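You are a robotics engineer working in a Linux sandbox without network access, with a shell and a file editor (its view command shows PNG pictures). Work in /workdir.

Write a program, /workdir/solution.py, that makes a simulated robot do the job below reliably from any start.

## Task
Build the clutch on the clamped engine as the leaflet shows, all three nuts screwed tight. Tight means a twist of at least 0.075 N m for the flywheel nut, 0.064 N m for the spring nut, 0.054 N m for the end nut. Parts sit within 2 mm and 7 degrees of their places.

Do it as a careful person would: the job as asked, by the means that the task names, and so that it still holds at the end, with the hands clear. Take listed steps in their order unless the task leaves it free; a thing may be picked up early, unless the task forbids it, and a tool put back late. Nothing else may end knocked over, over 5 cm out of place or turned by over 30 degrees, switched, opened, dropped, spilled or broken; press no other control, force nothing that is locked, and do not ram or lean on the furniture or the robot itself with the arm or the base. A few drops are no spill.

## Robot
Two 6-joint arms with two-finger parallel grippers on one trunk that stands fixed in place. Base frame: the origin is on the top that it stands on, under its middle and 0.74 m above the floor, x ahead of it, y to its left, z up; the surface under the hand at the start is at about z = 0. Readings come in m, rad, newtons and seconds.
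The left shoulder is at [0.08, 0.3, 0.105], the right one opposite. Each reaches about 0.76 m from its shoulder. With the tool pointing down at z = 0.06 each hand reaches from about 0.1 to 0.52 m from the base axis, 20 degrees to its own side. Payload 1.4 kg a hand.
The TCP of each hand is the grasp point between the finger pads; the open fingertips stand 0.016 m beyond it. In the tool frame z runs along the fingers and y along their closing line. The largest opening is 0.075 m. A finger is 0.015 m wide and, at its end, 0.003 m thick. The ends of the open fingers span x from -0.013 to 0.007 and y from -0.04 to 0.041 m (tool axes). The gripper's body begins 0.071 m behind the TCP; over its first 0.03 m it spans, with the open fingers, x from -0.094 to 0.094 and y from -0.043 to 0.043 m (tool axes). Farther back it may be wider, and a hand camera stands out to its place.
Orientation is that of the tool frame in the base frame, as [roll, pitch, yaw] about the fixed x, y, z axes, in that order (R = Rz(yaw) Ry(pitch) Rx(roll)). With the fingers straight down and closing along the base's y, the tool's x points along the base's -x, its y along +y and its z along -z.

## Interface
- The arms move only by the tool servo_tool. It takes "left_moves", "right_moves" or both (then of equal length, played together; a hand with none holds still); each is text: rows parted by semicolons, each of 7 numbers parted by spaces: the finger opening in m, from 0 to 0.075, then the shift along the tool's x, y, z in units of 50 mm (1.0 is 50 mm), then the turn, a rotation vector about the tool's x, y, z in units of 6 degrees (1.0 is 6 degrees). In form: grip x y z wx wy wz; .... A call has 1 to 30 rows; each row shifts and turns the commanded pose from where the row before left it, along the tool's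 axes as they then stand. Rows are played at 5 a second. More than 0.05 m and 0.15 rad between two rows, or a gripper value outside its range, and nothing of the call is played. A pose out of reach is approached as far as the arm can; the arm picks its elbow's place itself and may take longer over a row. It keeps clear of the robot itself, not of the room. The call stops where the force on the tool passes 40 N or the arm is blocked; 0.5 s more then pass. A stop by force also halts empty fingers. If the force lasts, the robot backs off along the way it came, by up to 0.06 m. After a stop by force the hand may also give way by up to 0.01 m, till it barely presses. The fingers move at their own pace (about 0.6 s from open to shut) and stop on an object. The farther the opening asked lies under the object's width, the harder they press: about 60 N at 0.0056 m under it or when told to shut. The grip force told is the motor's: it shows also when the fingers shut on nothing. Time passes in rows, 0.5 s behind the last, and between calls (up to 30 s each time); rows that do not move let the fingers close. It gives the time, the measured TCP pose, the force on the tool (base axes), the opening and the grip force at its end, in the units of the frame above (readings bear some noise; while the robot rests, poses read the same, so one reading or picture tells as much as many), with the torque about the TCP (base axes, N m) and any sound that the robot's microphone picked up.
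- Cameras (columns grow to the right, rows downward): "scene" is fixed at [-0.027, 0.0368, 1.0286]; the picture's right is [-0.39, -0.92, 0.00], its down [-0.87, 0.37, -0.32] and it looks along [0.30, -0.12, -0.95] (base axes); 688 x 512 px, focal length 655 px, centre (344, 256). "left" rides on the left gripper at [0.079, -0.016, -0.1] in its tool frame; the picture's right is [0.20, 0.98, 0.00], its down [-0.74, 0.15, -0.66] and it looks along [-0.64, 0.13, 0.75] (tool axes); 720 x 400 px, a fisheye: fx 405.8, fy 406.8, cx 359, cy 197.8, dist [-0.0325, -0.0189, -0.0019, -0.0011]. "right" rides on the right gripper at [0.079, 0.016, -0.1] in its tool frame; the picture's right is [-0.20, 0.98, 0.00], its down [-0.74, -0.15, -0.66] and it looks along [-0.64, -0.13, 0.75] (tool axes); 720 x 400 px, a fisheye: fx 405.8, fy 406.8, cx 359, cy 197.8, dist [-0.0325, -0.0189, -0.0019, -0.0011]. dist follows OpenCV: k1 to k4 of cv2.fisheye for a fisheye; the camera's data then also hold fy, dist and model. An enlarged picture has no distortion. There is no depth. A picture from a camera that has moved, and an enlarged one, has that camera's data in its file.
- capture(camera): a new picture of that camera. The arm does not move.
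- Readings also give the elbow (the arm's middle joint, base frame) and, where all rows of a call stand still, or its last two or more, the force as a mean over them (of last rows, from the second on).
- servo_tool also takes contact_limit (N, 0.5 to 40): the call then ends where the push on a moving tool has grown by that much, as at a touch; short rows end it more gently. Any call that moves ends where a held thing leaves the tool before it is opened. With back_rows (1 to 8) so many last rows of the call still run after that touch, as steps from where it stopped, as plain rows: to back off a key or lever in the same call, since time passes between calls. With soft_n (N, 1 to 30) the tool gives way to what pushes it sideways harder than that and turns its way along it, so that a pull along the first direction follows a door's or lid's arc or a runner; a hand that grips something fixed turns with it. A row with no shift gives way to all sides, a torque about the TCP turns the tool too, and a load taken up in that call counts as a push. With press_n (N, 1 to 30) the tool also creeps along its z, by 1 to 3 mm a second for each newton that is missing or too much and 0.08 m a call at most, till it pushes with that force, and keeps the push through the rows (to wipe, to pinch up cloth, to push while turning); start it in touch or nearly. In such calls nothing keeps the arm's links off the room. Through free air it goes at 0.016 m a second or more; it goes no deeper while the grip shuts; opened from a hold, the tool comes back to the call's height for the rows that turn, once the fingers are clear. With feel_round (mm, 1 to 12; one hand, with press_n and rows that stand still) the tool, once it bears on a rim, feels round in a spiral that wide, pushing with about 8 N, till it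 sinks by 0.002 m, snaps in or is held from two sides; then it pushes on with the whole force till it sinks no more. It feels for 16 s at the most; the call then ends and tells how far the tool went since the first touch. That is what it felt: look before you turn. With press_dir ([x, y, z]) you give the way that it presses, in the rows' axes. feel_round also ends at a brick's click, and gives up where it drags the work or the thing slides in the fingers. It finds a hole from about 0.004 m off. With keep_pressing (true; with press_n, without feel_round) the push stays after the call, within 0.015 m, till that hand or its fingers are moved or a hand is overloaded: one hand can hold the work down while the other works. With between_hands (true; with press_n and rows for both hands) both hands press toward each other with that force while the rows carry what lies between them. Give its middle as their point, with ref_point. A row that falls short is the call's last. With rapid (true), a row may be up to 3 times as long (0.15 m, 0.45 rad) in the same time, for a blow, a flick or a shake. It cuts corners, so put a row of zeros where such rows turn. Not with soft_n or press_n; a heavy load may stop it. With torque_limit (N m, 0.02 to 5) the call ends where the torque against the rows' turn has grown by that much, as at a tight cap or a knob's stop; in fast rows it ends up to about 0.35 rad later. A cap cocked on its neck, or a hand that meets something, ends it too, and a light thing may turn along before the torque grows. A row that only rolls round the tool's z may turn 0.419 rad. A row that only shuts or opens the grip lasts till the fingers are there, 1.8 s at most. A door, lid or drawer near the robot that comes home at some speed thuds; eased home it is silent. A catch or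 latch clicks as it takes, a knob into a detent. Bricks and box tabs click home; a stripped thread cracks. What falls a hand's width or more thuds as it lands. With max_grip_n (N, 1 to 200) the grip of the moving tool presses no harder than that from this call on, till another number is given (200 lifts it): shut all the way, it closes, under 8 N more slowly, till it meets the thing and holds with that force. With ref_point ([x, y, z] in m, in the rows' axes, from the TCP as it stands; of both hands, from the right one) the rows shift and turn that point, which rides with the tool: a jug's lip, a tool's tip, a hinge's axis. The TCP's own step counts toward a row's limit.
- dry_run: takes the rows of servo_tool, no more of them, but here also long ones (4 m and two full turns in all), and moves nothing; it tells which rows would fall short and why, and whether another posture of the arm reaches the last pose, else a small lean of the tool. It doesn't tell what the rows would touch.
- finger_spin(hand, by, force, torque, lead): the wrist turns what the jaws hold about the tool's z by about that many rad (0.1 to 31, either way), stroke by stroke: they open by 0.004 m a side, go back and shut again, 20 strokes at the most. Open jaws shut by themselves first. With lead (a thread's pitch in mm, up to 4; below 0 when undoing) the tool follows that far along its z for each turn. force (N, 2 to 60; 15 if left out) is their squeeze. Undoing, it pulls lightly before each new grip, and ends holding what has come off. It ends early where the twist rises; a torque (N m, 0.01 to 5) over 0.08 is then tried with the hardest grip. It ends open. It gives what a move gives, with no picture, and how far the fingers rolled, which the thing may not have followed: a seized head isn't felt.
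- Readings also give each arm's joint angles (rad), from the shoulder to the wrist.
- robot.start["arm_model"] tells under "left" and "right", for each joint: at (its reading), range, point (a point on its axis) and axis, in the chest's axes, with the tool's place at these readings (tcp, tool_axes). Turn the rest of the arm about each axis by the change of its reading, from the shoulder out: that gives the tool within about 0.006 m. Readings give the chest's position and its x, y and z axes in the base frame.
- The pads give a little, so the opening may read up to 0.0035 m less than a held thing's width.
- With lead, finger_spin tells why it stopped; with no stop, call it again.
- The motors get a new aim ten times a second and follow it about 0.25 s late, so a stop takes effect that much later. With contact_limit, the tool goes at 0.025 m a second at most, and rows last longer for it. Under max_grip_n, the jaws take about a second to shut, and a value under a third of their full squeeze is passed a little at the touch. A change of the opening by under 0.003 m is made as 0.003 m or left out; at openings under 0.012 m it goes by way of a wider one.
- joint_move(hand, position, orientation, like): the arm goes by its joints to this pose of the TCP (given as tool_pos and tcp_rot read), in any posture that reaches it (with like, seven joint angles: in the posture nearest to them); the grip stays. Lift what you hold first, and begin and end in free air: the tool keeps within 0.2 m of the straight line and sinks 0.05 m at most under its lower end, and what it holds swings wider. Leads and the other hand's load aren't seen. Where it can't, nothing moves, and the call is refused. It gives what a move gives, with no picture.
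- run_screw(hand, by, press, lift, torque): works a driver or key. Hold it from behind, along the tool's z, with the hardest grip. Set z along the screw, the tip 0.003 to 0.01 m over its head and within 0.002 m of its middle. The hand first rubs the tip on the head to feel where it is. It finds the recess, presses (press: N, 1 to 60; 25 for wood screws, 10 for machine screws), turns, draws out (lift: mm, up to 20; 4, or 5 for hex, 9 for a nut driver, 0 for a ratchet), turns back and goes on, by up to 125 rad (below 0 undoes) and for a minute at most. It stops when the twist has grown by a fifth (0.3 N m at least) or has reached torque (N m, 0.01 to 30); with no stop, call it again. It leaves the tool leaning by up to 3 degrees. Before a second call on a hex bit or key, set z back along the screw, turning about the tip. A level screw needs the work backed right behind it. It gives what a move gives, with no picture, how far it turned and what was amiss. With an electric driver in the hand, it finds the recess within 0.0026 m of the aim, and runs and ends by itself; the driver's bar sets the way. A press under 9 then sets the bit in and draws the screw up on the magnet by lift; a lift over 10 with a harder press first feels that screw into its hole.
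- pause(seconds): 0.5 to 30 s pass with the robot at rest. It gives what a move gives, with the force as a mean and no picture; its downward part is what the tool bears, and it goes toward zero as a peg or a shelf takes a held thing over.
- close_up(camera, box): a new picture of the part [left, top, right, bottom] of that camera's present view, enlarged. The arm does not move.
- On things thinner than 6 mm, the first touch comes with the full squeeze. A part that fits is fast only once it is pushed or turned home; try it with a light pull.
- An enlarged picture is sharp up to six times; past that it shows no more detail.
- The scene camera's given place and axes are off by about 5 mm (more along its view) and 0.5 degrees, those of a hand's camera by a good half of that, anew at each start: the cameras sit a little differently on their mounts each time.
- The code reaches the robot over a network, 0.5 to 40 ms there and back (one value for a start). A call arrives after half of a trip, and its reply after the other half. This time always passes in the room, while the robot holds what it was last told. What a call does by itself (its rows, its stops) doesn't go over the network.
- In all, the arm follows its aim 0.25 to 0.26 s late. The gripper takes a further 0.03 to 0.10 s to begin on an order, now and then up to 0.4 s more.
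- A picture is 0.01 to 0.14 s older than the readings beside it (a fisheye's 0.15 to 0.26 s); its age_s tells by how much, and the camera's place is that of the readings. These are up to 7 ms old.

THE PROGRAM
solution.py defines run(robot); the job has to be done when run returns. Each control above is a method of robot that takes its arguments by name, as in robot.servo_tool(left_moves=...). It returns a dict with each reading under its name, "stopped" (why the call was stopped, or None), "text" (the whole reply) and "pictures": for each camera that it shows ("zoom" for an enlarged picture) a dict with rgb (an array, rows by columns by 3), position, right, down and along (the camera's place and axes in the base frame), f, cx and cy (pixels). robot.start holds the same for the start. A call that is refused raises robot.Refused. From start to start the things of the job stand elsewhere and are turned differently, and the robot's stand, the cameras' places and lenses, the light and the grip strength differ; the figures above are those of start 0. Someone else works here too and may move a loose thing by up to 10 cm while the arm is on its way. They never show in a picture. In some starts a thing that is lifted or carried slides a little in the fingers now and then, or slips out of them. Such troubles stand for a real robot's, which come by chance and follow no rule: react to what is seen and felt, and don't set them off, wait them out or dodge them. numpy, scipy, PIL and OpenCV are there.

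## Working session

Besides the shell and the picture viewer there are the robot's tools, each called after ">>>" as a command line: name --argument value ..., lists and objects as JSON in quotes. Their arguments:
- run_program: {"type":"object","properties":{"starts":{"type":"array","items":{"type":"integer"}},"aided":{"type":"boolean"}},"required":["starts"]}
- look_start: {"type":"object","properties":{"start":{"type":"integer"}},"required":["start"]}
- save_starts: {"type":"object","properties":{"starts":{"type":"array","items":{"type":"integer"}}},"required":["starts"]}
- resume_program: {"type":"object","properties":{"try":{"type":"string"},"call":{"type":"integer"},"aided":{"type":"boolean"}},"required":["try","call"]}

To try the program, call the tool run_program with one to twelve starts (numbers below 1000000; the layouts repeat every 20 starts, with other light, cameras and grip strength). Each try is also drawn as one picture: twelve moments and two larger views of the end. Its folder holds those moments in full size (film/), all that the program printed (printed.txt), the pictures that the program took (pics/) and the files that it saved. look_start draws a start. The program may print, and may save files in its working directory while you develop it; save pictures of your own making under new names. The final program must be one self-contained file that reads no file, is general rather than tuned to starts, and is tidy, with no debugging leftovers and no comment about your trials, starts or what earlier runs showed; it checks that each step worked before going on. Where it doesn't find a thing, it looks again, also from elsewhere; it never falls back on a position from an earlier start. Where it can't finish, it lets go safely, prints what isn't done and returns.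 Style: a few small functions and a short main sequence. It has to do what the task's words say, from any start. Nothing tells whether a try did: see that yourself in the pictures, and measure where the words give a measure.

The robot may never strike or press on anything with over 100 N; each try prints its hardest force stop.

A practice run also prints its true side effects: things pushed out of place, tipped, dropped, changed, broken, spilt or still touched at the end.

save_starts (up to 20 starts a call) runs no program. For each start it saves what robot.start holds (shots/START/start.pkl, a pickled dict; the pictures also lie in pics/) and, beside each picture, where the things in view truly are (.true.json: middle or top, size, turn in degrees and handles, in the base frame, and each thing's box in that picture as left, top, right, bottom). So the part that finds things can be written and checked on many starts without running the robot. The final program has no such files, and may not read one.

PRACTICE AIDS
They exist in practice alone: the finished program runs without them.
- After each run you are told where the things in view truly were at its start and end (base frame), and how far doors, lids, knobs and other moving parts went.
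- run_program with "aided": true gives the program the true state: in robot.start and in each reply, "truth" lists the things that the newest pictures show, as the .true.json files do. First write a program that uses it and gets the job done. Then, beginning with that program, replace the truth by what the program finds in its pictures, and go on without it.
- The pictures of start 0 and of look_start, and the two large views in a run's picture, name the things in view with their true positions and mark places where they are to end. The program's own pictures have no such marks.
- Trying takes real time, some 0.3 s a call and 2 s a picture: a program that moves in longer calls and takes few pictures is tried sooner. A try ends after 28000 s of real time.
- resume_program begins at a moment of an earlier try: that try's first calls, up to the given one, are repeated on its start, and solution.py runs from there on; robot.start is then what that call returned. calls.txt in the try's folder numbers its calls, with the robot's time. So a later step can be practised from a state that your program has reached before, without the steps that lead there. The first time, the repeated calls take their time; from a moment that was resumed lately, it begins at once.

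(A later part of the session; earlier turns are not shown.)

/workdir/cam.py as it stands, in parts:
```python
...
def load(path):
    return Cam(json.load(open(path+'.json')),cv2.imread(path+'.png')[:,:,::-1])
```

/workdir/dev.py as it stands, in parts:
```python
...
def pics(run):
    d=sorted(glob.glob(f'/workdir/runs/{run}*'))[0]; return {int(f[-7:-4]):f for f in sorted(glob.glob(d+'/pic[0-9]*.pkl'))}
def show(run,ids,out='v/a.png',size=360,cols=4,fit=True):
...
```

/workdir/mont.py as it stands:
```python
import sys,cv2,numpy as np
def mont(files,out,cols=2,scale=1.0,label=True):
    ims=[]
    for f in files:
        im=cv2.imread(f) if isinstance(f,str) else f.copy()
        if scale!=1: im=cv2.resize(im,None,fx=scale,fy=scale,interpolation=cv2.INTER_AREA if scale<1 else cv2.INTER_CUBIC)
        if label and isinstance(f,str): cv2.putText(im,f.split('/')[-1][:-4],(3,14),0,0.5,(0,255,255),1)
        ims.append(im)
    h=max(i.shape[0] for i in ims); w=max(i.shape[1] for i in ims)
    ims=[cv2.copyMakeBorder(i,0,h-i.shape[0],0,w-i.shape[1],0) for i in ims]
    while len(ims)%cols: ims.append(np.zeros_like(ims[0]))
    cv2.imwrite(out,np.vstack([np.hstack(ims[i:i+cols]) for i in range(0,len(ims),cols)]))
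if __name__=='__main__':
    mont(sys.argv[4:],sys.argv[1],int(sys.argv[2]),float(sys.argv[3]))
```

>>> run_program --starts '[0,3]' --aided true

```text
start 0: the program ran to its end; ended at 355 s after 196 calls; force stops 0; side effects: cl collet is still touched; picture: runs/028_start0/film.png
truly, at the start (base frame, m): brass collet middle [0.295, 0.071, 0.021], turned -65.0 degrees; blue flywheel middle [0.413, -0.06, 0.008], turned -106.0 degrees; pressure plate middle [0.295, 0.019, 0.019], turned 10.0 degrees; yellow clutch shoe middle [0.186, -0.234, 0.02], turned 26.0 degrees; clutch spring middle [0.256, 0.089, 0.005], turned -136.0 degrees; two-speed clutch bell middle [0.191, 0.039, 0.021], turned 110.0 degrees; large pinion middle [0.285, -0.249, 0.021], turned 126.0 degrees; small pinion middle [0.395, 0.019, 0.021], turned 160.0 degrees; flywheel nut middle [0.349, -0.423, 0.007], turned 171.0 degrees; spring nut middle [0.235, -0.241, 0.021], turned -99.0 degrees; end nut middle [0.345, 0.071, 0.022], turned -90.0 degrees; short coil spring middle [0.379, 0.238, 0.032], turned 120.0 degrees; thin spring collar middle [0.379, 0.288, 0.013], turned -90.0 degrees; thick spring collar middle [0.427, 0.288, 0.016], turned -90.0 degrees; long coil spring middle [0.427, 0.238, 0.034], turned -20.0 degrees; spring cup middle [0.379, 0.338, 0.015], turned -90.0 degrees
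truly, at the end (base frame, m): brass collet middle [0.334, -0.13, 0.158], turned -91.0 degrees; blue flywheel middle [0.413, -0.06, 0.008], turned -106.0 degrees; pressure plate middle [0.295, 0.019, 0.019], turned 10.0 degrees; yellow clutch shoe middle [0.186, -0.234, 0.02], turned 26.0 degrees; clutch spring middle [0.256, 0.089, 0.005], turned -136.0 degrees; two-speed clutch bell middle [0.191, 0.039, 0.021], turned 110.0 degrees; large pinion middle [0.285, -0.249, 0.021], turned 126.0 degrees; small pinion middle [0.395, 0.019, 0.021], turned 160.0 degrees; flywheel nut middle [0.349, -0.423, 0.007], turned 171.0 degrees; spring nut middle [0.235, -0.241, 0.021], turned -99.0 degrees; end nut middle [0.345, 0.071, 0.022], turned -90.0 degrees; short coil spring middle [0.379, 0.238, 0.032], turned 120.0 degrees; thin spring collar middle [0.379, 0.288, 0.013], turned -90.0 degrees; thick spring collar middle [0.427, 0.288, 0.016], turned -90.0 degrees; long coil spring middle [0.427, 0.238, 0.034], turned -20.0 degrees; spring cup middle [0.379, 0.338, 0.015], turned -90.0 degrees
Trying again: the brass collet does not go on the shaft.
Trying again: there is no room to set the brass collet down.
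Trying again: there is no room to set the brass collet down.
Trying again: there is no room to set the brass collet down.
Trying again: there is no room to set the brass collet down.
Trying again: there is no room to set the brass collet down.
Trying again: there is no room to set the brass collet down.
Trying again: there is no room to set the brass collet down.
Trying again: there is no room to set the brass collet down.
Trying again: there is no room to set the brass collet down.
Trying again: there is no room to set the brass collet down.
Trying again: there is no room to set the brass collet down.
raceback (most recent call last):
  File "solution.py", line 1780, in go
    install(b,part); save_state(b,f'{i+1:02d}')
    ~~~~~~~^^^^^^^^
  File "solution.py", line 1731, in install
    raise Trouble(f'the {part.name} could not be fitted')
<run_path>.Trouble: the brass collet could not be fitted

start 3: the program ran to its end; ended at 2891 s after 1290 calls; force stops 0; side effects: none; picture: runs/028_start3/film.png
truly, at the start (base frame, m): brass collet middle [0.219, -0.006, 0.021], turned -72.0 degrees; blue flywheel middle [0.291, -0.23, 0.016], turned -84.0 degrees; pressure plate middle [0.213, -0.058, 0.019], turned 3.0 degrees; yellow clutch shoe middle [0.278, -0.314, 0.02], turned 2.0 degrees; clutch spring middle [0.238, 0.113, 0.005], turned 24.0 degrees; two-speed clutch bell middle [0.154, 0.07, 0.021], turned -16.0 degrees; large pinion middle [0.362, -0.369, 0.021], turned 102.0 degrees; small pinion middle [0.312, -0.07, 0.021], turned 153.0 degrees; spring nut middle [0.32, -0.342, 0.021], turned -123.0 degrees; end nut middle [0.269, -0.013, 0.022], turned -97.0 degrees; spring cup middle [0.377, 0.288, 0.015], turned -90.0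 degrees; thick spring collar middle [0.377, 0.238, 0.016], turned -90.0 degrees; spring cup middle [0.329, 0.288, 0.015], turned -90.0 degrees; thin spring collar middle [0.329, 0.238, 0.013], turned -90.0 degrees; long coil spring middle [0.377, 0.188, 0.034], turned -20.0 degrees; short coil spring middle [0.329, 0.188, 0.032], turned 120.0 degrees
truly, at the end (base frame, m): blue flywheel middle [0.285, -0.18, 0.094], turned -138.0 degrees; clutch spring middle [0.285, -0.18, 0.107], turned -9.0 degrees; two-speed clutch bell middle [0.285, -0.18, 0.117], turned -63.0 degrees; large pinion middle [0.286, -0.18, 0.127], turned 117.0 degrees; small pinion middle [0.285, -0.18, 0.134], turned 117.0 degrees; end nut middle [0.285, -0.18, 0.144], turned -130.0 degrees; spring cup middle [0.377, 0.288, 0.015], turned -90.0 degrees; thick spring collar middle [0.377, 0.238, 0.016], turned -90.0 degrees; spring cup middle [0.329, 0.288, 0.015], turned -90.0 degrees; thin spring collar middle [0.329, 0.238, 0.013], turned -90.0 degrees; long coil spring middle [0.377, 0.188, 0.034], turned -20.0 degrees; short coil spring middle [0.329, 0.188, 0.032], turned 120.0 degrees; spring cup middle [0.281, 0.288, 0.015], turned -90.0 degrees; spring board middle [0.305, 0.238, 0.011], turned -90.0 degrees; thin spring collar middle [0.281, 0.238, 0.013], turned -90.0 degrees; short coil spring middle [0.281, 0.188, 0.032], turned 50.0 degrees
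Trying again: the flywheel nut is not where it was.
```

```bash
cd /workdir; ./lg 028_start0 'brass collet grip' | head -48
```

```text
[63 96] brass collet grip 0.54 lean 10 open 0.03 [0.   0.   0.04]
[67 134]   inspect 0.92 0.47 [ 0.41 -2.54  2.45  0.72 -0.15  0.  ] <err -0.3 2.3 1.2 yaw 0 z17 t0>
[71 138]   inspect 0.89 0.34 [ 0.78 -0.6  -0.19  0.02  0.09  0.01] <err 0.5 1.7 1.0 yaw 0 z17 t0>
[76 146]   at [-0.52 -0.27  0.97  0.01  0.   -0.14] [-3.2 -4.8 -0.7]
[80 151]   held 0.96 [ 0.46 -0.52  1.36  0.96 -0.53 -0.01] y 0.18 0.013 <err 1.6 1.2 0.7 yaw 0 z53 t1>
[84 158]   held 0.98 [-0.16 -0.14  0.26  0.37  0.08 -0.01] y 0.24 0.013 <err 1.7 0.4 -0.1 yaw 0 z148 t1>
[85 158]   engine 0.89 [ 0.77  0.62 -0.18 -0.06 -0.05 -0.17]
[85 158]   off [-1.76 -1.48 -0.57  0.14 -0.04  0.07] <err 0.7 0.5 -0.1 yaw 0 z148 t1>
[90 165]   engine 0.88 [ 0.1   0.07 -0.11 -0.02 -0.    0.03]
[90 165]   off [-0.55 -0.62 -0.93 -0.26  0.29 -0.13] <err 0.3 -0.3 -0.4 yaw 0 z148 t1>
[95 171]   engine 0.91 [-0.2  -0.51 -0.01  0.07  0.07  0.14]
[95 171]   off [ 0.3   0.45  0.49 -0.04 -0.22 -0.19] <err 0.5 0.3 -0.0 yaw 0 z149 t1>
[100 177]   engine 0.88 [ 0.31  0.6   0.02  0.05 -0.04 -0.1 ]
[100 177]   off [-1.38  0.06  0.09  0.1   0.22  0.25] <err -0.2 -0.3 -0.4 yaw 0 z149 t1>
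[103 182]   pressed 138.9 136.0 [1.6 2.4 1.4] <err 0.4 -0.8 0.1 yaw 0 z136 t1>
[104 186]   pressed 83.8 86.7 [ 1.4 -0.5  5.3] <err -0.2 -0.3 -1.2 yaw 0 z87 t1>
[106 192]   pressed 83.8 86.8 [0.7 0.6 3.8] <err -0.1 -0.1 -1.1 yaw 0 z87 t1>
[108 199]   pressed finally 83.8 86.9 [-0.5  1.1  3.4]
[111 204]   held 0.97 [-0.02 -0.01  0.01  0.11  0.21 -0.01] y 0.24 0.013 <err 0.2 0.2 0.2 yaw 0 z148 t1>
[112 204]   engine 0.89 [-0.12 -0.36  0.07 -0.05  0.01 -0.02]
[112 204]   off [ 0.95 -1.18 -0.33  0.17  0.36 -0.45] <err 0.5 -0.0 0.2 yaw 0 z148 t1>
[115 207]   engine 0.91 [ 0.   -0.08  0.06  0.02 -0.06  0.02]
[115 207]   off [-0.01  0.12 -0.35 -0.14 -0.07  0.08] <err 0.2 0.6 0.1 yaw 0 z148 t1>
[116 209]   pressed 138.9 137.2 [6.7 2.7 3.2] <err -0.4 0.9 0.3 yaw 0 z137 t1>
[117 213]   pressed 83.8 86.8 [3.  2.4 4.5] <err 0.1 -0.3 -1.1 yaw 0 z87 t1>
[119 219]   pressed 83.8 86.8 [1.2 0.8 4.5] <err -0.3 -0.2 -1.1 yaw 0 z87 t1>
[121 226]   pressed finally 83.8 87.0 [-0.5  0.6  3.4]
[124 231]   held 0.97 [-0.01  0.   -0.01  0.08  0.2  -0.01] y 0.23 0.013 <err 0.9 -0.3 0.0 yaw 0 z147 t1>
[125 231]   engine 0.89 [-0.06  0.78 -0.05 -0.09  0.09 -0.08]
[125 231]   off [ 0.24 -1.17 -1.42  0.02  0.26  0.21] <err 0.5 0.4 0.1 yaw 0 z147 t1>
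[128 234]   engine 0.9 [-0.03 -1.01 -0.26  0.04 -0.02  0.19]
[128 234]   off [ 0.84 -0.52  0.45 -0.   -0.08 -0.32] <err 0.3 -0.3 -0.1 yaw 0 z149 t1>
[132 239]   engine 0.89 [ 0.04  0.8   0.19  0.03  0.   -0.17]
[132 239]   off [-0.76  0.19 -0.35 -0.02  0.13  0.05] <err 0.3 0.1 0.1 yaw 0 z148 t1>
[137 246]   engine 0.88 [ 0.14 -0.12  0.02 -0.01  0.01  0.05]
[137 246]   off [-0.18 -0.28  0.11 -0.   -0.05 -0.08] <err 0.6 0.4 -0.4 yaw 0 z149 t1>
[138 247]   pressed 138.9 136.8 [2.7 1.3 1. ] <err 0.0 0.2 -0.1 yaw 0 z137 t1>
[139 251]   pressed 83.8 86.8 [0.9 1.7 5.7] <err -0.2 1.0 -1.1 yaw 0 z87 t1>
[141 258]   pressed 83.8 87.0 [-0.5  0.5  2.3] <err -0.5 -0.1 -0.9 yaw 0 z87 t1>
[143 264]   pressed finally 83.8 87.0 [-1.3 -0.7  0. ]
[146 269]   held 0.97 [-0.01 -0.    0.    0.09  0.14 -0.01] y 0.23 0.013 <err 0.6 0.3 -0.1 yaw 0 z150 t1>
[147 269]   engine 0.88 [-0.11 -0.25 -0.03  0.02 -0.06  0.04]
[147 269]   off [ 1.25  0.86  1.43  0.36  0.26 -0.01] <err 0.8 0.1 -0.1 yaw 0 z150 t1>
[152 276]   engine 0.89 [-0.02 -0.89  0.26  0.05  0.02  0.08]
[152 276]   off [-0.48 -0.64 -0.68 -0.19  0.13  0.19] <err 0.6 0.6 -0.2 yaw 0 z148 t1>
[157 282]   engine 0.87 [ 0.06  1.18 -0.09 -0.06  0.03 -0.17]
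[157 282]   off [-0.97 -0.72  0.19 -0.15  0.01  0.  ] <err 0.1 -0.2 -0.3 yaw 0 z149 t1>
[160 285]   engine 0.89 [-0.21  0.23 -0.27 -0.05 -0.08 -0.03]
```

```bash
cd /workdir; ./lg 028_start3 'STATE 02' ' engine \|  off \|found [^f]' | head -120
```

```text
[137 239] STATE 02 call 137 real 145 cpu 34
[139 243] flywheel nut grip 4.31 lean 28 open 0.02 [0.   0.   0.03]
[143 256]   inspect 0.85 0.84 [-2.91  0.72 -0.8   1.82 -1.78  6.12] <err -1.5 0.8 1.8 yaw 8 z-2 t94>
[147 260]   inspect 0.81 0.62 [ 2.51 -0.57  0.13 -0.04 -0.1  -1.47] <err -0.5 0.6 -0.6 yaw 9 z-2 t94>
[149 263]   at [ 0.22  0.18 -0.5   0.07  0.22 -0.17] [-0.7  0.5  0.3]
[153 267]   held 0.9 [-1.58  0.03 -0.   -1.95 -0.32 -3.78] y 0.27 0.012 <err -0.6 0.7 1.5 yaw 12 z20 t94>
[153 267] lay [-174.   140.    10.3] tilt 16
[157 292]   STOP None t: 292.2 | left_tool_pos: [0.3986, 0.2963, 0.1116] | left_tcp_rot: [-3.136, -0.007, 3.141] | left_wrist_force: [-0.4, 0.3, 0.0] | left_torque: [0.04
[158 293]   STOP None t: 292.9 | left_tool_pos: [0.3986, 0.2963, 0.1116] | left_tcp_rot: [-3.136, -0.007, 3.141] | left_wrist_force: [-0.7, -0.5, 0.1] | left_torque: [-0.
[159 297]   down [-0.05 -0.85  8.17 -0.02  0.04 -0.15] [-0.3  -0.04  2.26]
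[161 300]   STOP None t: 299.9 | left_tool_pos: [0.3985, 0.2963, 0.1116] | left_tcp_rot: [-3.136, -0.007, 3.141] | left_wrist_force: [0.2, 0.4, 0.5] | left_torque: [-0.02
[162 300]   inspect 0.82 0.09 [-3.33 -1.14  1.48  1.57  0.01  4.32] <err -1.5 -0.9 1.2 yaw 5 z0 t0>
[162 300] TROUBLE the flywheel nut is not where it was <z0 y-105 t0>
[205 366] chart [-0.02 -0.    0.  ] (np.float64(-0.35899999999999993), np.float64(0.3480000000000007)) [244.  -96.    0.    0.    0.   13.5] [-19.78 144.44   0.     0.   
[215 408] found flywheel nut lying 0.73 [-176.28  138.17    4.51] <err -4.3 3.2 -4.5 yaw 23 z0 t0>
[215 408] found flywheel nut standing 0.92 [-172.01  135.04    7.95] <err -0.0 0.0 -1.0 yaw 2 z0 t0>
[215 408] flywheel nut grip 0.65 lean 10 open 0.028 [0.   0.   0.06]
[219 433]   inspect 0.89 0.65 [-0.7   1.19  1.38  0.22 -0.26 -1.97] <err -1.0 0.9 0.3 yaw 0 z0 t0>
[223 438]   inspect 0.9 0.35 [ 0.71 -1.59  1.08 -0.22  0.15 -0.69] <err 0.1 -0.4 1.4 yaw -1 z0 t0>
[225 441]   at [-0.2  -0.66 -0.58  0.14 -0.07 -0.07] [ 0.2 -0.3 -0.8]
[229 447]   held 0.84 [ 0.87 -0.42  0.01  0.65 -1.33  0.18] y 0.08 0.011 <err -0.2 -0.1 1.1 yaw -0 z53 t1>
[233 455]   held 0.87 [-0.04 -0.2   0.23 -0.45 -0.55 -0.24] y 0.12 0.011 <err 1.1 -0.0 0.6 yaw -0 z147 t1>
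[250 475]   pressed 138.9 137.0 [1.5 1.4 1.2] <err -0.2 0.2 -0.2 yaw 0 z137 t1>
[251 479]   pressed 98.8 99.2 [2.5 0.6 3.8] <err -0.6 0.3 -0.0 yaw 0 z99 t0>
[255 482]   on shaft flywheel nut 0.97 0.32 [  0.21   0.05  99.52   0.03  -0.26 -32.51] z 99.7 <err 0.0 0.0 0.5 yaw 0 z99 t0>
[264 502]   stroke 0 None 0.011 33.3 yaw -97.2 tz 0.1 lag -0.19 <z99 y11 t0> <z86 y-138 t0>
[271 523]   stroke 1 None 0.011 35.7 yaw -96.3 tz 0.06 lag -1.05 <z98 y180 t0> <z86 y-138 t0>
[278 544]   stroke 2 None 0.011 31.4 yaw -96.7 tz 0.1 lag -0.43 <z98 y-11 t0> <z86 y-138 t0>
[285 566]   stroke 3 None 0.011 33.9 yaw -96.7 tz 0.09 lag -0.68 <z97 y158 t0> <z86 y-138 t0>
[292 586]   stroke 4 None 0.011 34.5 yaw -96.6 tz 0.07 lag -0.85 <z97 y-36 t0> <z86 y-138 t0>
[299 605]   stroke 5 None 0.011 35.5 yaw -96.8 tz 0.11 lag -0.46 <z97 y131 t0> <z86 y-138 t0>
[306 625]   stroke 6 None 0.011 35.0 yaw -96.6 tz 0.06 lag -1.19 <z96 y-58 t0> <z86 y-138 t0>
[313 648]   stroke 7 None 0.011 34.8 yaw -96.7 tz 0.1 lag -0.58 <z96 y109 t0> <z86 y-138 t0>
[320 670]   stroke 8 None 0.011 35.4 yaw -96.8 tz 0.09 lag -0.77 <z95 y-84 t0> <z86 y-138 t0>
[327 691]   stroke 9 None 0.011 32.6 yaw -96.3 tz 0.1 lag -1.1 <z95 y83 t0> <z86 y-138 t0>
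[334 713]   stroke 10 None 0.011 31.4 yaw -96.7 tz 0.04 lag -0.83 <z94 y-106 t0> <z86 y-138 t0>
[341 733]   STOP stopped in row 14 (right hand): the torque grew by the amount asked; the commanded pose is now the measured one t: 732.8 | left_tool_pos: [0.3985, 0.2963
[341 733]   stroke 11 stopped in row 14 (right hand): the torque grew by the amount asked; the commanded pose is now the measured one 0.011 34.6 yaw 5.1 tz -0.06 lag 0.0 
[348 755]   stroke 12 None 0.011 34.3 yaw -96.4 tz 0.09 lag -0.83 <z94 y-153 t0> <z86 y-138 t0>
[355 774]   STOP stopped in row 14 (right hand): the torque grew by the amount asked; the commanded pose is now the measured one t: 774.1 | left_tool_pos: [0.3985, 0.2963
[355 774]   stroke 13 stopped in row 14 (right hand): the torque grew by the amount asked; the commanded pose is now the measured one 0.011 34.9 yaw 5.6 tz -0.1 lag 0.0 <
[362 796]   stroke 14 None 0.011 34.4 yaw -96.4 tz 0.08 lag -0.7 <z94 y-153 t0> <z86 y-138 t0>
[369 820]   stroke 15 None 0.011 34.7 yaw -96.6 tz 0.11 lag -0.49 <z94 y-153 t0> <z86 y-138 t0>
[376 846]   stroke 16 None 0.011 34.2 yaw -96.4 tz 0.11 lag -0.93 <z94 y-153 t0> <z86 y-138 t0>
[383 870]   stroke 17 None 0.011 35.1 yaw -96.7 tz 0.09 lag -0.48 <z94 y-153 t0> <z86 y-138 t0>
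[390 896]   stroke 18 None 0.011 34.3 yaw -96.4 tz 0.12 lag -0.95 <z94 y-153 t0> <z86 y-138 t0>
[397 921]   stroke 19 None 0.011 34.5 yaw -96.4 tz 0.13 lag -0.5 <z94 y-153 t0> <z86 y-138 t0>
[404 946]   stroke 20 None 0.011 34.0 yaw -96.3 tz 0.11 lag -0.99 <z94 y-153 t0> <z86 y-138 t0>
[411 972]   stroke 21 None 0.011 33.5 yaw -96.2 tz 0.09 lag -0.85 <z94 y-153 t0> <z86 y-138 t0>
[418 997]   stroke 22 None 0.011 31.1 yaw -96.0 tz 0.07 lag -1.09 <z94 y-153 t0> <z86 y-138 t0>
[425 1022]   stroke 23 None 0.011 34.7 yaw -96.7 tz 0.11 lag -0.34 <z94 y-153 t0> <z86 y-138 t0>
[432 1047]   stroke 24 None 0.011 33.9 yaw -96.8 tz 0.11 lag -0.45 <z94 y-153 t0> <z86 y-138 t0>
[439 1064]   STOP stopped in row 8 (right hand): the torque grew by the amount asked; the commanded pose is now the measured one t: 1063.5 | left_tool_pos: [0.3985, 0.296
[439 1064]   stroke 25 stopped in row 8 (right hand): the torque grew by the amount asked; the commanded pose is now the measured one 0.011 35.3 yaw 51.8 tz -0.09 lag 0.0
[446 1076]   STOP stopped in row 9 (right hand): the torque grew by the amount asked; the commanded pose is now the measured one t: 1076.0 | left_tool_pos: [0.3985, 0.296
[446 1076]   stroke 26 stopped in row 9 (right hand): the torque grew by the amount asked; the commanded pose is now the measured one 0.011 34.1 yaw 49.5 tz -0.08 lag 0.0
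[450 1079]   on shaft flywheel nut 0.95 0.6 [  0.11   0.17  94.54   0.01   0.1  -31.32] z 94.8 <err 0.0 0.0 0.5 yaw 2 z94 t0>
[452 1079]   on shaft blue flywheel 0.59 0.92 [   0.49    0.45   86.47   -0.67    0.   -137.01] z 87.5 <err -1.0 -1.0 1.5 yaw 1 z86 t0>
[452 1079] STATE 03 call 452 real 603 cpu 113
[454 1084] pressure plate grip 0.7 lean 10 open 0.043 [0.   0.   0.04]
[457 1092]   inspect 0.9 0.21 [ 0.14 -1.39  1.19 -0.22  0.01 -0.31] <err -0.0 -0.3 0.2 yaw -0 z17 t0>
[461 1097]   inspect 0.83 0.27 [ -1.07   0.04   0.03  -0.25  -0.01 -40.89] <err -1.1 -0.3 0.2 yaw -41 z17 t0>
[463 1100]   at [-0.37 -0.07  0.03 -0.06 -0.06  0.16] [ 0.1 -0.7  0.4]
[467 1105]   held 0.85 [ 0.49  0.16  0.08  0.08 -0.42 40.82] y 0.07 0.026 <err -0.3 -0.6 1.4 yaw -0 z53 t0>
[471 1114]   held 0.93 [-0.1   0.06  0.18 -0.25 -0.19  0.42] y 0.1 0.026 <err 0.8 -0.5 -0.1 yaw 0 z147 t0>
[485 1130]   pressed 138.9 136.4 [2.3 1.4 2.6] <err 0.3 0.5 -0.2 yaw 0 z136 t0>
[486 1133]   pressed 105.0 102.8 [1.  0.3 1.4] <err -0.9 0.9 0.2 yaw 0 z102 t0>
[489 1135]   held 0.83 [ 0.11 -0.08 -0.13 -0.24 -0.14  0.16] y 0.06 0.026 <err 0.0 0.7 0.1 yaw 0 z103 t1>
[494 1140]   pressed 96.0 102.1 [2.5 1.2 8.5] <err 0.5 0.2 -0.5 yaw 0 z102 t0>
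[496 1147]   pressed 96.0 95.1 [3.9 3.2 3.1] <err 0.4 -0.5 0.5 yaw 1 z95 t1>
[497 1147]   pressed 94.0 95.0 [3.1 1.  4.2] <err 0.3 -0.6 0.4 yaw -0 z95 t0>
[501 1150]   on shaft pressure plate 0.81 0.49 [ 0.16 -0.04 94.   -1.3  -0.28 43.26] z 94.1 <err 0.0 0.0 0.5 yaw 1 z94 t0>
[501 1150] STATE 04 call 501 real 658 cpu 117
[503 1155] yellow clutch shoe grip 0.52 lean 10 open 0.043 [0.   0.   0.04]
[506 1162]   inspect 0.98 0.68 [ 0.74 -0.83 -0.37  0.54  0.08 -0.03] <err 1.1 -1.2 -0.6 yaw -0 z17 t0>
[510 1167]   inspect 0.97 0.7 [-0.48  0.58  0.33 -0.11 -0.07 -0.02] <err 0.6 -0.7 -0.3 yaw -0 z17 t0>
[514 1173]   at [-0.09  0.39  0.05  0.21 -0.05  0.25] [ 0.5 -0.4  0.1]
[518 1178]   held 0.9 [ 0.87  0.08 -0.02 -0.14 -0.24  0.18] y 0.06 0.026 <err 1.1 -1.0 -0.3 yaw -0 z53 t0>
[522 1186]   held 0.88 [-0.37  0.21  0.46  0.18  0.14 -0.05] y 0.16 0.026 <err -0.3 0.7 0.4 yaw 0 z149 t0>
[533 1198]   pressed 138.9 137.8 [1.4 0.3 1.1] <err 0.2 0.1 0.2 yaw -0 z138 t0>
[534 1200]   pressed 105.0 103.3 [1.9 0.3 1.7] <err -0.7 0.7 -0.3 yaw 0 z104 t0>
[537 1203]   held 0.82 [-0.04  0.03  0.07  0.09 -0.14  0.07] y 0.17 0.026 <err -0.2 0.4 -0.0 yaw 0 z106 t0>
[554 1224]   pressed 97.0 100.4 [ 0.5 -1.   4.5] <err 0.3 1.2 -0.2 yaw 0 z99 t5>
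[556 1230]   pressed 97.0 100.5 [ 0.4 -0.8  2.2] <err -0.1 2.3 -0.1 yaw -0 z99 t6>
[558 1236]   pressed finally 97.0 97.8 [-0.8 -1.4 -0.2]
[562 1238]   on shaft yellow clutch shoe 0.85 0.48 [ 0.23 -0.06 97.24 -0.04 -0.08 42.29] z 97.4 <err 0.0 0.0 0.8 yaw 0 z97 t0>
[562 1238] STATE 05 call 562 real 721 cpu 122
[564 1243] clutch spring grip 0.81 lean 17 open 0.034 [0.   0.   0.05]
[567 1252]   inspect 0.93 0.59 [ 1.09 -2.35 -0.78  2.14 -0.83  0.  ] <err 0.4 1.7 0.1 yaw 0 z0 t0>
[571 1257]   inspect 0.84 0.79 [-0.08 -0.23  0.23 -0.23  0.26  0.01] <err 0.4 1.5 0.3 yaw 0 z0 t0>
[574 1262]   at [ 0.62  0.31 -0.04 -0.13 -0.07 -0.11] [0.7 1.8 2.3]
[578 1268]   held 0.92 [ 1.05 -0.4  -0.68  1.01 -2.21 -0.01] y -0.33 0.017 <err 0.9 1.3 -0.8 yaw 0 z49 t1>
[582 1276]   held 0.9 [ 1.17  1.38 -1.46 -0.39 -0.35  0.  ] y -0.61 0.017 <err 4.4 1.0 -3.5 yaw 0 z150 t2>
[603 1303]   pressed 138.9 137.4 [1.2 0.7 1.9] <err 4.2 2.5 -4.1 yaw 0 z141 t1>
[604 1305]   pressed 115.0 114.0 [4.2 0.2 3.1] <err 3.9 2.1 -3.5 yaw 0 z117 t1>
[607 1308]   held 0.75 [-0.09 -0.1   0.04 -0.08  0.06  0.  ] y -0.58 0.017 <err 4.2 1.5 -3.4 yaw 0 z119 t1>
[624 1328]   pressed 106.0 108.7 [0.  0.7 5.3] <err 4.7 0.5 -3.8 yaw 0 z112 t1>
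[626 1335]   pressed 106.0 108.5 [-0.6  0.6  2.8] <err 4.2 1.0 -4.0 yaw 0 z112 t0>
[628 1341]   pressed finally 106.0 108.7 [0.9 2.1 3.6]
[631 1344]   held 0.77 [-0.05 -0.05  0.06  0.18  0.06  0.  ] y -0.57 0.017 <err 3.8 1.3 -2.7 yaw 0 z118 t1>
[652 1370]   pressed 106.0 109.0 [4.5 1.  3.6] <err 3.6 1.0 -3.5 yaw 0 z112 t0>
[654 1377]   pressed 106.0 108.9 [3.7 1.9 4.3] <err 3.7 0.7 -3.6 yaw 0 z112 t0>
[656 1383]   pressed finally 106.0 108.9 [3.5 1.1 2.9]
[659 1385]   held 0.75 [-0.52 -1.65  1.41 -3.47 -4.37  0.02] y -0.41 0.017 <err 2.3 0.9 -1.8 yaw 0 z116 t1>
[680 1413]   pressed 106.0 109.9 [-0.4  0.3  4.9] <err 2.8 1.1 -2.6 yaw 0 z112 t1>
[682 1419]   pressed 106.0 104.8 [-0.6  0.   0.4] <err 3.4 0.6 -1.7 yaw 0 z107 t1>
[683 1420]   pressed 102.0 102.4 [0.7 2.4 0.8] <err 3.4 0.1 -2.1 yaw 0 z104 t1>
[687 1422]   on shaft clutch spring 0.6 0.51 [  1.8    0.33 100.28  -0.6   -0.04 -32.39] z 101.6 <err 0.0 0.0 0.1 yaw 0 z102 t0>
[687 1422] STATE 06 call 687 real 851 cpu 129
[689 1426] spring nut grip 0.52 lean 10 open 0.036 [0.   0.   0.04]
[692 1433]   inspect 0.77 0.52 [-2.08  0.07  2.16  0.03  0.05 -0.01] <err 1.4 -1.0 -0.5 yaw 0 z17 t0>
[696 1438]   inspect 0.88 0.72 [ 0.22  0.47 -0.1  -0.08 -0.03  0.  ] <err 1.6 -0.5 -0.6 yaw 0 z17 t0>
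[698 1440]   at [-0.41 -0.19  0.04 -0.01 -0.41  0.03] [-0.3  0.   0.2]
[702 1445]   held 0.95 [-0.37 -0.15  0.23 -0.03 -0.17  0.  ] y -0.02 0.019 <err 1.3 0.1 0.2 yaw 0 z53 t1>
[706 1453]   held 0.98 [ 0.09 -0.07 -0.12 -0.17 -0.21 -0.  ] y -0.06 0.019 <err 1.4 -0.1 -0.2 yaw 0 z149 t0>
[712 1460]   pressed 138.9 136.5 [1.3 0.5 0.3] <err 0.4 0.2 -0.5 yaw 0 z137 t0>
[713 1462]   pressed 117.8 117.5 [ 0.5 -0.5  2.3] <err 0.4 0.7 -0.5 yaw 0 z118 t0>
[717 1464]   on shaft spring nut 0.88 0.7 [  0.02  -0.01 118.46  -0.26   0.25  42.64] z 118.5 <err 0.0 0.0 0.5 yaw 0 z118 t0>
[726 1485]   stroke 0 None 0.019 16.0 yaw -97.0 tz 0.1 lag -0.34 <z118 y85 t0> <z86 y-138 t0>
[733 1507]   stroke 1 None 0.019 15.8 yaw -96.8 tz 0.08 lag -0.69 <z117 y-104 t0> <z86 y-138 t0>
```

```bash
cd /workdir; ./lg 028_start3 '^.733 ' ' engine \|  off \|found [^f]\|STOP' | sed 's/stopped in row \([0-9]*\).*measured one/STOP\1/; s/<z86.*//' | head -120; grep -n -B1 -A3 '^ *157\b' runs/028_start3/calls.txt | cut -c1-300; ls runs/028_start3 | grep -v '^pic[0-9]'
```

```text
[733 1507]   stroke 1 None 0.019 15.8 yaw -96.8 tz 0.08 lag -0.69 <z117 y-104 t0> 
[740 1527]   stroke 2 None 0.019 15.0 yaw -96.7 tz 0.06 lag -0.8 <z117 y62 t0> 
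[747 1547]   stroke 3 None 0.019 15.7 yaw -97.0 tz 0.08 lag -0.46 <z117 y-131 t0> 
[754 1566]   stroke 4 None 0.019 15.7 yaw -96.5 tz 0.05 lag -0.77 <z116 y36 t0> 
[761 1588]   stroke 5 None 0.019 15.7 yaw -97.2 tz 0.09 lag 0.11 <z116 y-155 t0> 
[768 1611]   stroke 6 None 0.019 15.7 yaw -96.8 tz 0.07 lag -0.61 <z115 y11 t0> 
[775 1633]   stroke 7 None 0.019 15.6 yaw -96.7 tz 0.07 lag -0.57 <z115 y178 t0> 
[782 1655]   stroke 8 None 0.019 16.0 yaw -96.7 tz 0.06 lag -0.46 <z114 y-12 t0> 
[789 1677]   stroke 9 None 0.019 15.7 yaw -97.1 tz 0.03 lag -0.21 <z114 y155 t0> 
[796 1700]   stroke 10 None 0.019 15.5 yaw -96.7 tz 0.04 lag -0.74 <z114 y-38 t0> 
[803 1721]   stroke 11 STOP18 0.019 16.6 yaw -11.8 tz -0.13 lag 0
[810 1742]   stroke 12 None 0.019 16.7 yaw -96.6 tz 0.14 lag -0.64 <z113 y-81 t0> 
[817 1766]   stroke 13 None 0.019 16.3 yaw -96.3 tz 0.12 lag -0.74 <z113 y-81 t0> 
[824 1790]   stroke 14 None 0.019 16.1 yaw -96.1 tz 0.14 lag -1.22 <z113 y-81 t0> 
[831 1807]   stroke 15 STOP11 0.019 16.5 yaw 31.7 tz -0.11 lag 0.
[838 1827]   stroke 16 None 0.019 16.3 yaw -96.5 tz 0.19 lag -0.96 <z113 y-81 t0> 
[845 1851]   stroke 17 None 0.019 16.1 yaw -96.6 tz 0.11 lag -0.45 <z113 y-81 t0> 
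[852 1874]   stroke 18 None 0.019 16.4 yaw -96.0 tz 0.08 lag -1.35 <z113 y-81 t0> 
[859 1898]   stroke 19 None 0.019 16.0 yaw -96.3 tz 0.11 lag -0.99 <z113 y-81 t0> 
[866 1913]   stroke 20 STOP4 0.019 16.1 yaw 77.5 tz -0.07 lag 0.0
[873 1932]   stroke 21 None 0.019 16.2 yaw -96.2 tz 0.09 lag -0.94 <z113 y-81 t0> 
[880 1949]   stroke 22 STOP11 0.019 16.4 yaw 32.7 tz -0.07 lag 0.
[887 1969]   stroke 23 None 0.019 16.2 yaw -96.4 tz 0.12 lag -0.75 <z113 y-81 t0> 
[894 1986]   stroke 24 STOP11 0.019 16.2 yaw 32.5 tz -0.11 lag 0.
[901 2000]   stroke 25 STOP11 0.019 16.2 yaw 32.4 tz -0.1 lag 0.0
[905 2002]   on shaft spring nut 0.83 0.9 [ -0.48   0.81 113.53  -0.55   0.75   0.  ] z 113.4 <err 0.0 0.0 0.4 yaw 0 z113 t0>
[905 2002] STATE 07 call 905 real 1123 cpu 133
[907 2006] two-speed clutch bell grip 0.54 lean 10 open 0.048 [0.   0.   0.05]
[910 2012]   inspect 0.85 0.64 [-1.03  0.6   0.2   0.16  0.44  0.72] <err -0.5 0.7 0.7 yaw 0 z0 t0>
[914 2018]   inspect 0.86 0.62 [-0.34  0.11  0.27  0.1  -0.06 -0.15] <err -0.8 0.9 1.0 yaw -0 z0 t0>
[919 2026]   at [ 2.29 -0.22  0.23 -0.05  0.39 -0.07] [ 0.3 -0.9 -0.2]
[923 2031]   held 0.86 [ 0.29 -0.26 -0.04  0.02  0.05  0.04] y 0.04 0.031 <err 0.3 0.2 0.6 yaw 0 z50 t1>
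[927 2039]   held 0.85 [ 0.06  0.15 -0.22 -0.11 -0.05  0.14] y -0.01 0.031 <err 1.3 0.2 -0.5 yaw 0 z148 t0>
[937 2050]   pressed 138.9 138.5 [1.  1.  0.7] <err 1.0 -0.0 -0.5 yaw 0 z139 t0>
[938 2054]   pressed 95.6 95.5 [1.4 0.5 1. ] <err 0.6 0.7 -0.5 yaw 1 z96 t0>
[942 2057]   on shaft two-speed clutch bell 0.89 0.65 [  0.61  -0.03  95.39   0.04   0.15 -62.68] z 95.9 <err 0.0 0.0 -0.1 yaw 0 z96 t0>
[942 2057] STATE 08 call 942 real 1157 cpu 137
[944 2061] large pinion grip 0.58 lean 10 open 0.041 [0.   0.   0.04]
[947 2069]   inspect 0.9 0.94 [ 0.5   1.35  0.63 -0.57 -0.38  0.33] <err 0.4 -0.3 -0.0 yaw -0 z17 t0>
[951 2074]   inspect 0.88 0.89 [-0.15  0.43  0.1   0.04 -0.    0.01] <err 0.4 0.2 0.1 yaw -0 z17 t0>
[955 2080]   at [-0.17  0.27 -0.36 -0.14  0.14 -0.31] [-3.4  0.6 -1.2]
[959 2085]   held 0.85 [ 0.59  0.46  0.32  0.34 -0.11 -0.05] y 0.21 0.024 <err -0.3 0.3 0.7 yaw -1 z52 t1>
[963 2093]   held 0.92 [ 0.32  0.15 -0.32  0.19  0.16  0.04] y 0.16 0.024 <err 0.2 0.7 -0.1 yaw 0 z147 t0>
[969 2100]   pressed 141.0 139.8 [4.3 2.6 1.9] <err 0.5 -0.3 0.3 yaw -0 z139 t0>
[972 2102]   held 0.89 [-0.   -0.   -0.    0.04  0.14 -0.1 ] y 0.15 0.024 <err 0.1 0.2 0.8 yaw 0 z141 t0>
[990 2125]   pressed 132.0 131.8 [ 0.8 -0.1  2.1] <err -0.9 -0.4 0.3 yaw 0 z132 t0>
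[991 2126]   pressed 123.6 123.6 [2.4 1.3 2.4] <err -0.7 0.1 0.1 yaw 0 z124 t0>
[995 2129]   on shaft large pinion 0.9 0.66 [  0.32  -0.37 124.17   0.01   0.04  -2.56] z 124.3 <err -1.0 0.0 0.8 yaw 0 z124 t0>
[995 2129] STATE 09 call 995 real 1205 cpu 142
[997 2132] small pinion grip 0.57 lean 10 open 0.037 [0.   0.   0.04]
[1000 2139]   inspect 1.0 0.91 [-3.66  1.03  0.56  0.06  0.33  0.49] <err -1.1 1.1 -0.5 yaw 0 z17 t0>
[1004 2143]   inspect 1.0 0.87 [ 0.7  -0.3  -0.22  0.   -0.05 -0.2 ] <err -0.6 0.5 -0.7 yaw -0 z17 t0>
[1007 2148]   at [ 0.72  0.28  0.28 -0.2   0.31 -0.23] [-1.9 -0.8 -0.1]
[1011 2153]   held 0.92 [-0.39 -0.82  0.83 -0.1  -0.03  0.01] y 0.18 0.019 <err 0.2 -0.3 1.1 yaw -0 z51 t0>
[1015 2160]   held 0.98 [ 0.01  0.04 -0.05 -0.09 -0.09  0.02] y 0.17 0.019 <err 0.3 -0.2 0.8 yaw 0 z148 t0>
[1017 2162]   pressed 141.0 138.2 [2.7 2.2 2.6] <err -0.2 -0.4 -0.3 yaw 0 z138 t0>
[1020 2164]   held 0.97 [ 0.02  0.13 -0.12  0.05 -0.1   0.  ] y 0.15 0.019 <err 0.1 0.6 -0.2 yaw 0 z141 t0>
[1035 2182]   pressed 132.0 131.1 [1.7 0.7 1.5] <err -0.0 0.3 0.6 yaw 0 z131 t0>
[1036 2183]   pressed 130.6 131.0 [1.7 0.7 2.2] <err 0.1 0.1 0.5 yaw 0 z131 t0>
[1040 2185]   on shaft small pinion 0.91 0.91 [  0.21   0.37 130.83   0.05  -0.01 -62.7 ] z 131.1 <err 0.0 0.0 0.6 yaw 0 z131 t0>
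[1040 2185] STATE 10 call 1040 real 1245 cpu 146
[1042 2189] end nut grip 0.54 lean 11 open 0.03 [0.   0.   0.04]
[1045 2196]   inspect 0.82 0.76 [-0.07  1.83  0.33 -1.04 -1.55 -0.01] <err -0.3 2.5 -0.6 yaw 0 z17 t0>
[1049 2200]   inspect 0.82 0.78 [ 0.99 -1.13  0.29 -0.37 -0.12 -0.01] <err 0.7 1.4 -0.3 yaw 0 z17 t0>
[1053 2206]   at [ 0.16  0.41 -0.03  0.01  0.1  -0.18] [1.1 1.  2.4]
[1057 2211]   held 0.94 [ 0.27  0.55  0.27  0.46  0.17 -0.  ] y -0.05 0.014 <err 0.8 1.3 0.1 yaw 0 z51 t1>
[1061 2218]   held 0.96 [-0.17 -0.12  0.27  0.33  0.14 -0.01] y 0.01 0.014 <err 0.9 -0.3 -0.7 yaw 0 z148 t1>
[1068 2226]   pressed 143.6 143.3 [3.5 1.1 4. ] <err 0.8 0.2 -0.7 yaw 0 z144 t0>
[1072 2229]   on shaft end nut 0.88 0.9 [  0.64   0.04 143.47   0.22  -0.17 -32.65] z 144.0 <err 0.0 0.0 0.0 yaw 0 z144 t0>
[1081 2249]   stroke 0 None 0.014 19.1 yaw -96.9 tz 0.05 lag -0.52 <z143 y37 t0> 
[1088 2269]   stroke 1 None 0.014 18.9 yaw -96.4 tz 0.03 lag -1.06 <z143 y-154 t0> 
[1095 2290]   stroke 2 None 0.014 19.6 yaw -96.6 tz 0.05 lag -0.85 <z142 y10 t0> 
[1102 2311]   stroke 3 None 0.014 20.0 yaw -96.8 tz 0.06 lag -0.54 <z142 y179 t0> 
[1109 2333]   stroke 4 None 0.014 19.1 yaw -97.3 tz 0.09 lag -0.11 <z141 y-13 t0> 
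[1116 2355]   stroke 5 None 0.014 20.1 yaw -96.6 tz 0.07 lag -0.39 <z141 y155 t0> 
[1123 2378]   stroke 6 None 0.014 19.9 yaw -96.9 tz 0.06 lag -0.46 <z141 y-37 t0> 
[1130 2400]   stroke 7 None 0.014 20.0 yaw -96.9 tz 0.09 lag -0.51 <z140 y129 t0> 
[1137 2421]   stroke 8 None 0.014 19.4 yaw -97.0 tz 0.07 lag -0.37 <z140 y-60 t0> 
[1144 2443]   stroke 9 None 0.014 18.7 yaw -97.0 tz 0.04 lag -0.49 <z139 y104 t0> 
[1151 2465]   stroke 10 None 0.014 19.3 yaw -96.8 tz 0.07 lag -0.3 <z139 y-88 t0> 
[1158 2490]   stroke 11 None 0.014 19.4 yaw -96.1 tz 0.08 lag -1.26 <z139 y-130 t0> 
[1165 2508]   stroke 12 STOP11 0.014 20.6 yaw 28.1 tz -0.1 lag 0.
[1172 2528]   stroke 13 None 0.014 19.9 yaw -96.4 tz 0.05 lag -0.98 <z139 y-130 t0> 
[1179 2548]   stroke 14 STOP18 0.014 20.0 yaw -17.7 tz -0.07 lag 
[1186 2570]   stroke 15 None 0.014 18.3 yaw -96.3 tz 0.09 lag -1.06 <z139 y-130 t0> 
[1193 2596]   stroke 16 None 0.014 19.6 yaw -96.1 tz 0.08 lag -1.31 <z139 y-130 t0> 
[1200 2620]   stroke 17 None 0.014 20.4 yaw -96.5 tz 0.15 lag -0.52 <z139 y-130 t0> 
[1207 2644]   stroke 18 None 0.014 19.6 yaw -96.5 tz 0.13 lag -0.43 <z139 y-130 t0> 
[1214 2662]   stroke 19 STOP11 0.014 19.7 yaw 28.5 tz -0.07 lag 0
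[1221 2682]   stroke 20 None 0.014 18.8 yaw -96.2 tz 0.11 lag -0.87 <z139 y-130 t0> 
[1228 2706]   stroke 21 None 0.014 18.8 yaw -96.4 tz 0.12 lag -0.99 <z139 y-130 t0> 
[1235 2729]   stroke 22 None 0.014 19.9 yaw -96.2 tz 0.16 lag -1.28 <z139 y-130 t0> 
[1242 2753]   stroke 23 None 0.014 19.5 yaw -96.1 tz 0.12 lag -1.13 <z139 y-130 t0> 
[1249 2771]   stroke 24 STOP11 0.014 20.0 yaw 29.2 tz -0.04 lag 0
[1256 2792]   stroke 25 None 0.014 19.2 yaw -96.2 tz 0.14 lag -1.24 <z139 y-130 t0> 
[1263 2813]   stroke 26 STOP17 0.014 20.6 yaw -15.4 tz -0.02 lag 
[1270 2834]   stroke 27 None 0.014 19.4 yaw -96.1 tz 0.09 lag -1.19 <z139 y-130 t0> 
[1277 2859]   stroke 28 None 0.014 20.0 yaw -96.5 tz 0.12 lag -0.64 <z139 y-130 t0> 
[1284 2884]   stroke 29 None 0.014 19.7 yaw -96.6 tz 0.12 lag -0.72 <z139 y-130 t0> 
[1288 2888]   on shaft end nut 0.86 0.75 [ -0.4    0.2  138.93  -0.05  -0.36  -0.01] z 138.5 <err 0.0 0.0 -0.5 yaw 0 z139 t0>
[1288 2888] STATE 11 call 1288 real 1591 cpu 151
[1290 2891] DONE
156-156 291.2 s servo_tool
157:157 292.2 s servo_tool
158-158 292.9 s servo_tool
159-159 297.4 s servo_tool
160-160 298.8 s servo_tool
calls.txt
film
film.png
log.txt
pics
printed.txt
solution.py
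state_01.pkl
state_02.pkl
state_03.pkl
state_04.pkl
state_05.pkl
state_06.pkl
state_07.pkl
state_08.pkl
state_09.pkl
state_10.pkl
state_11.pkl
```

```bash
cd /workdir; cat > /tmp/a.py <<'E'
from dev import *
F=pics('028_start3'); ids=[i for i in F if pickle.load(open(F[i],'rb')).get('name')=='clutch spring']; print(ids)
show('028_start3',ids[:4]+ids[-4:],size=450,cols=4)
E
./py /tmp/a.py
```

```text
[35, 36, 37, 38, 39, 40, 41, 42]
```

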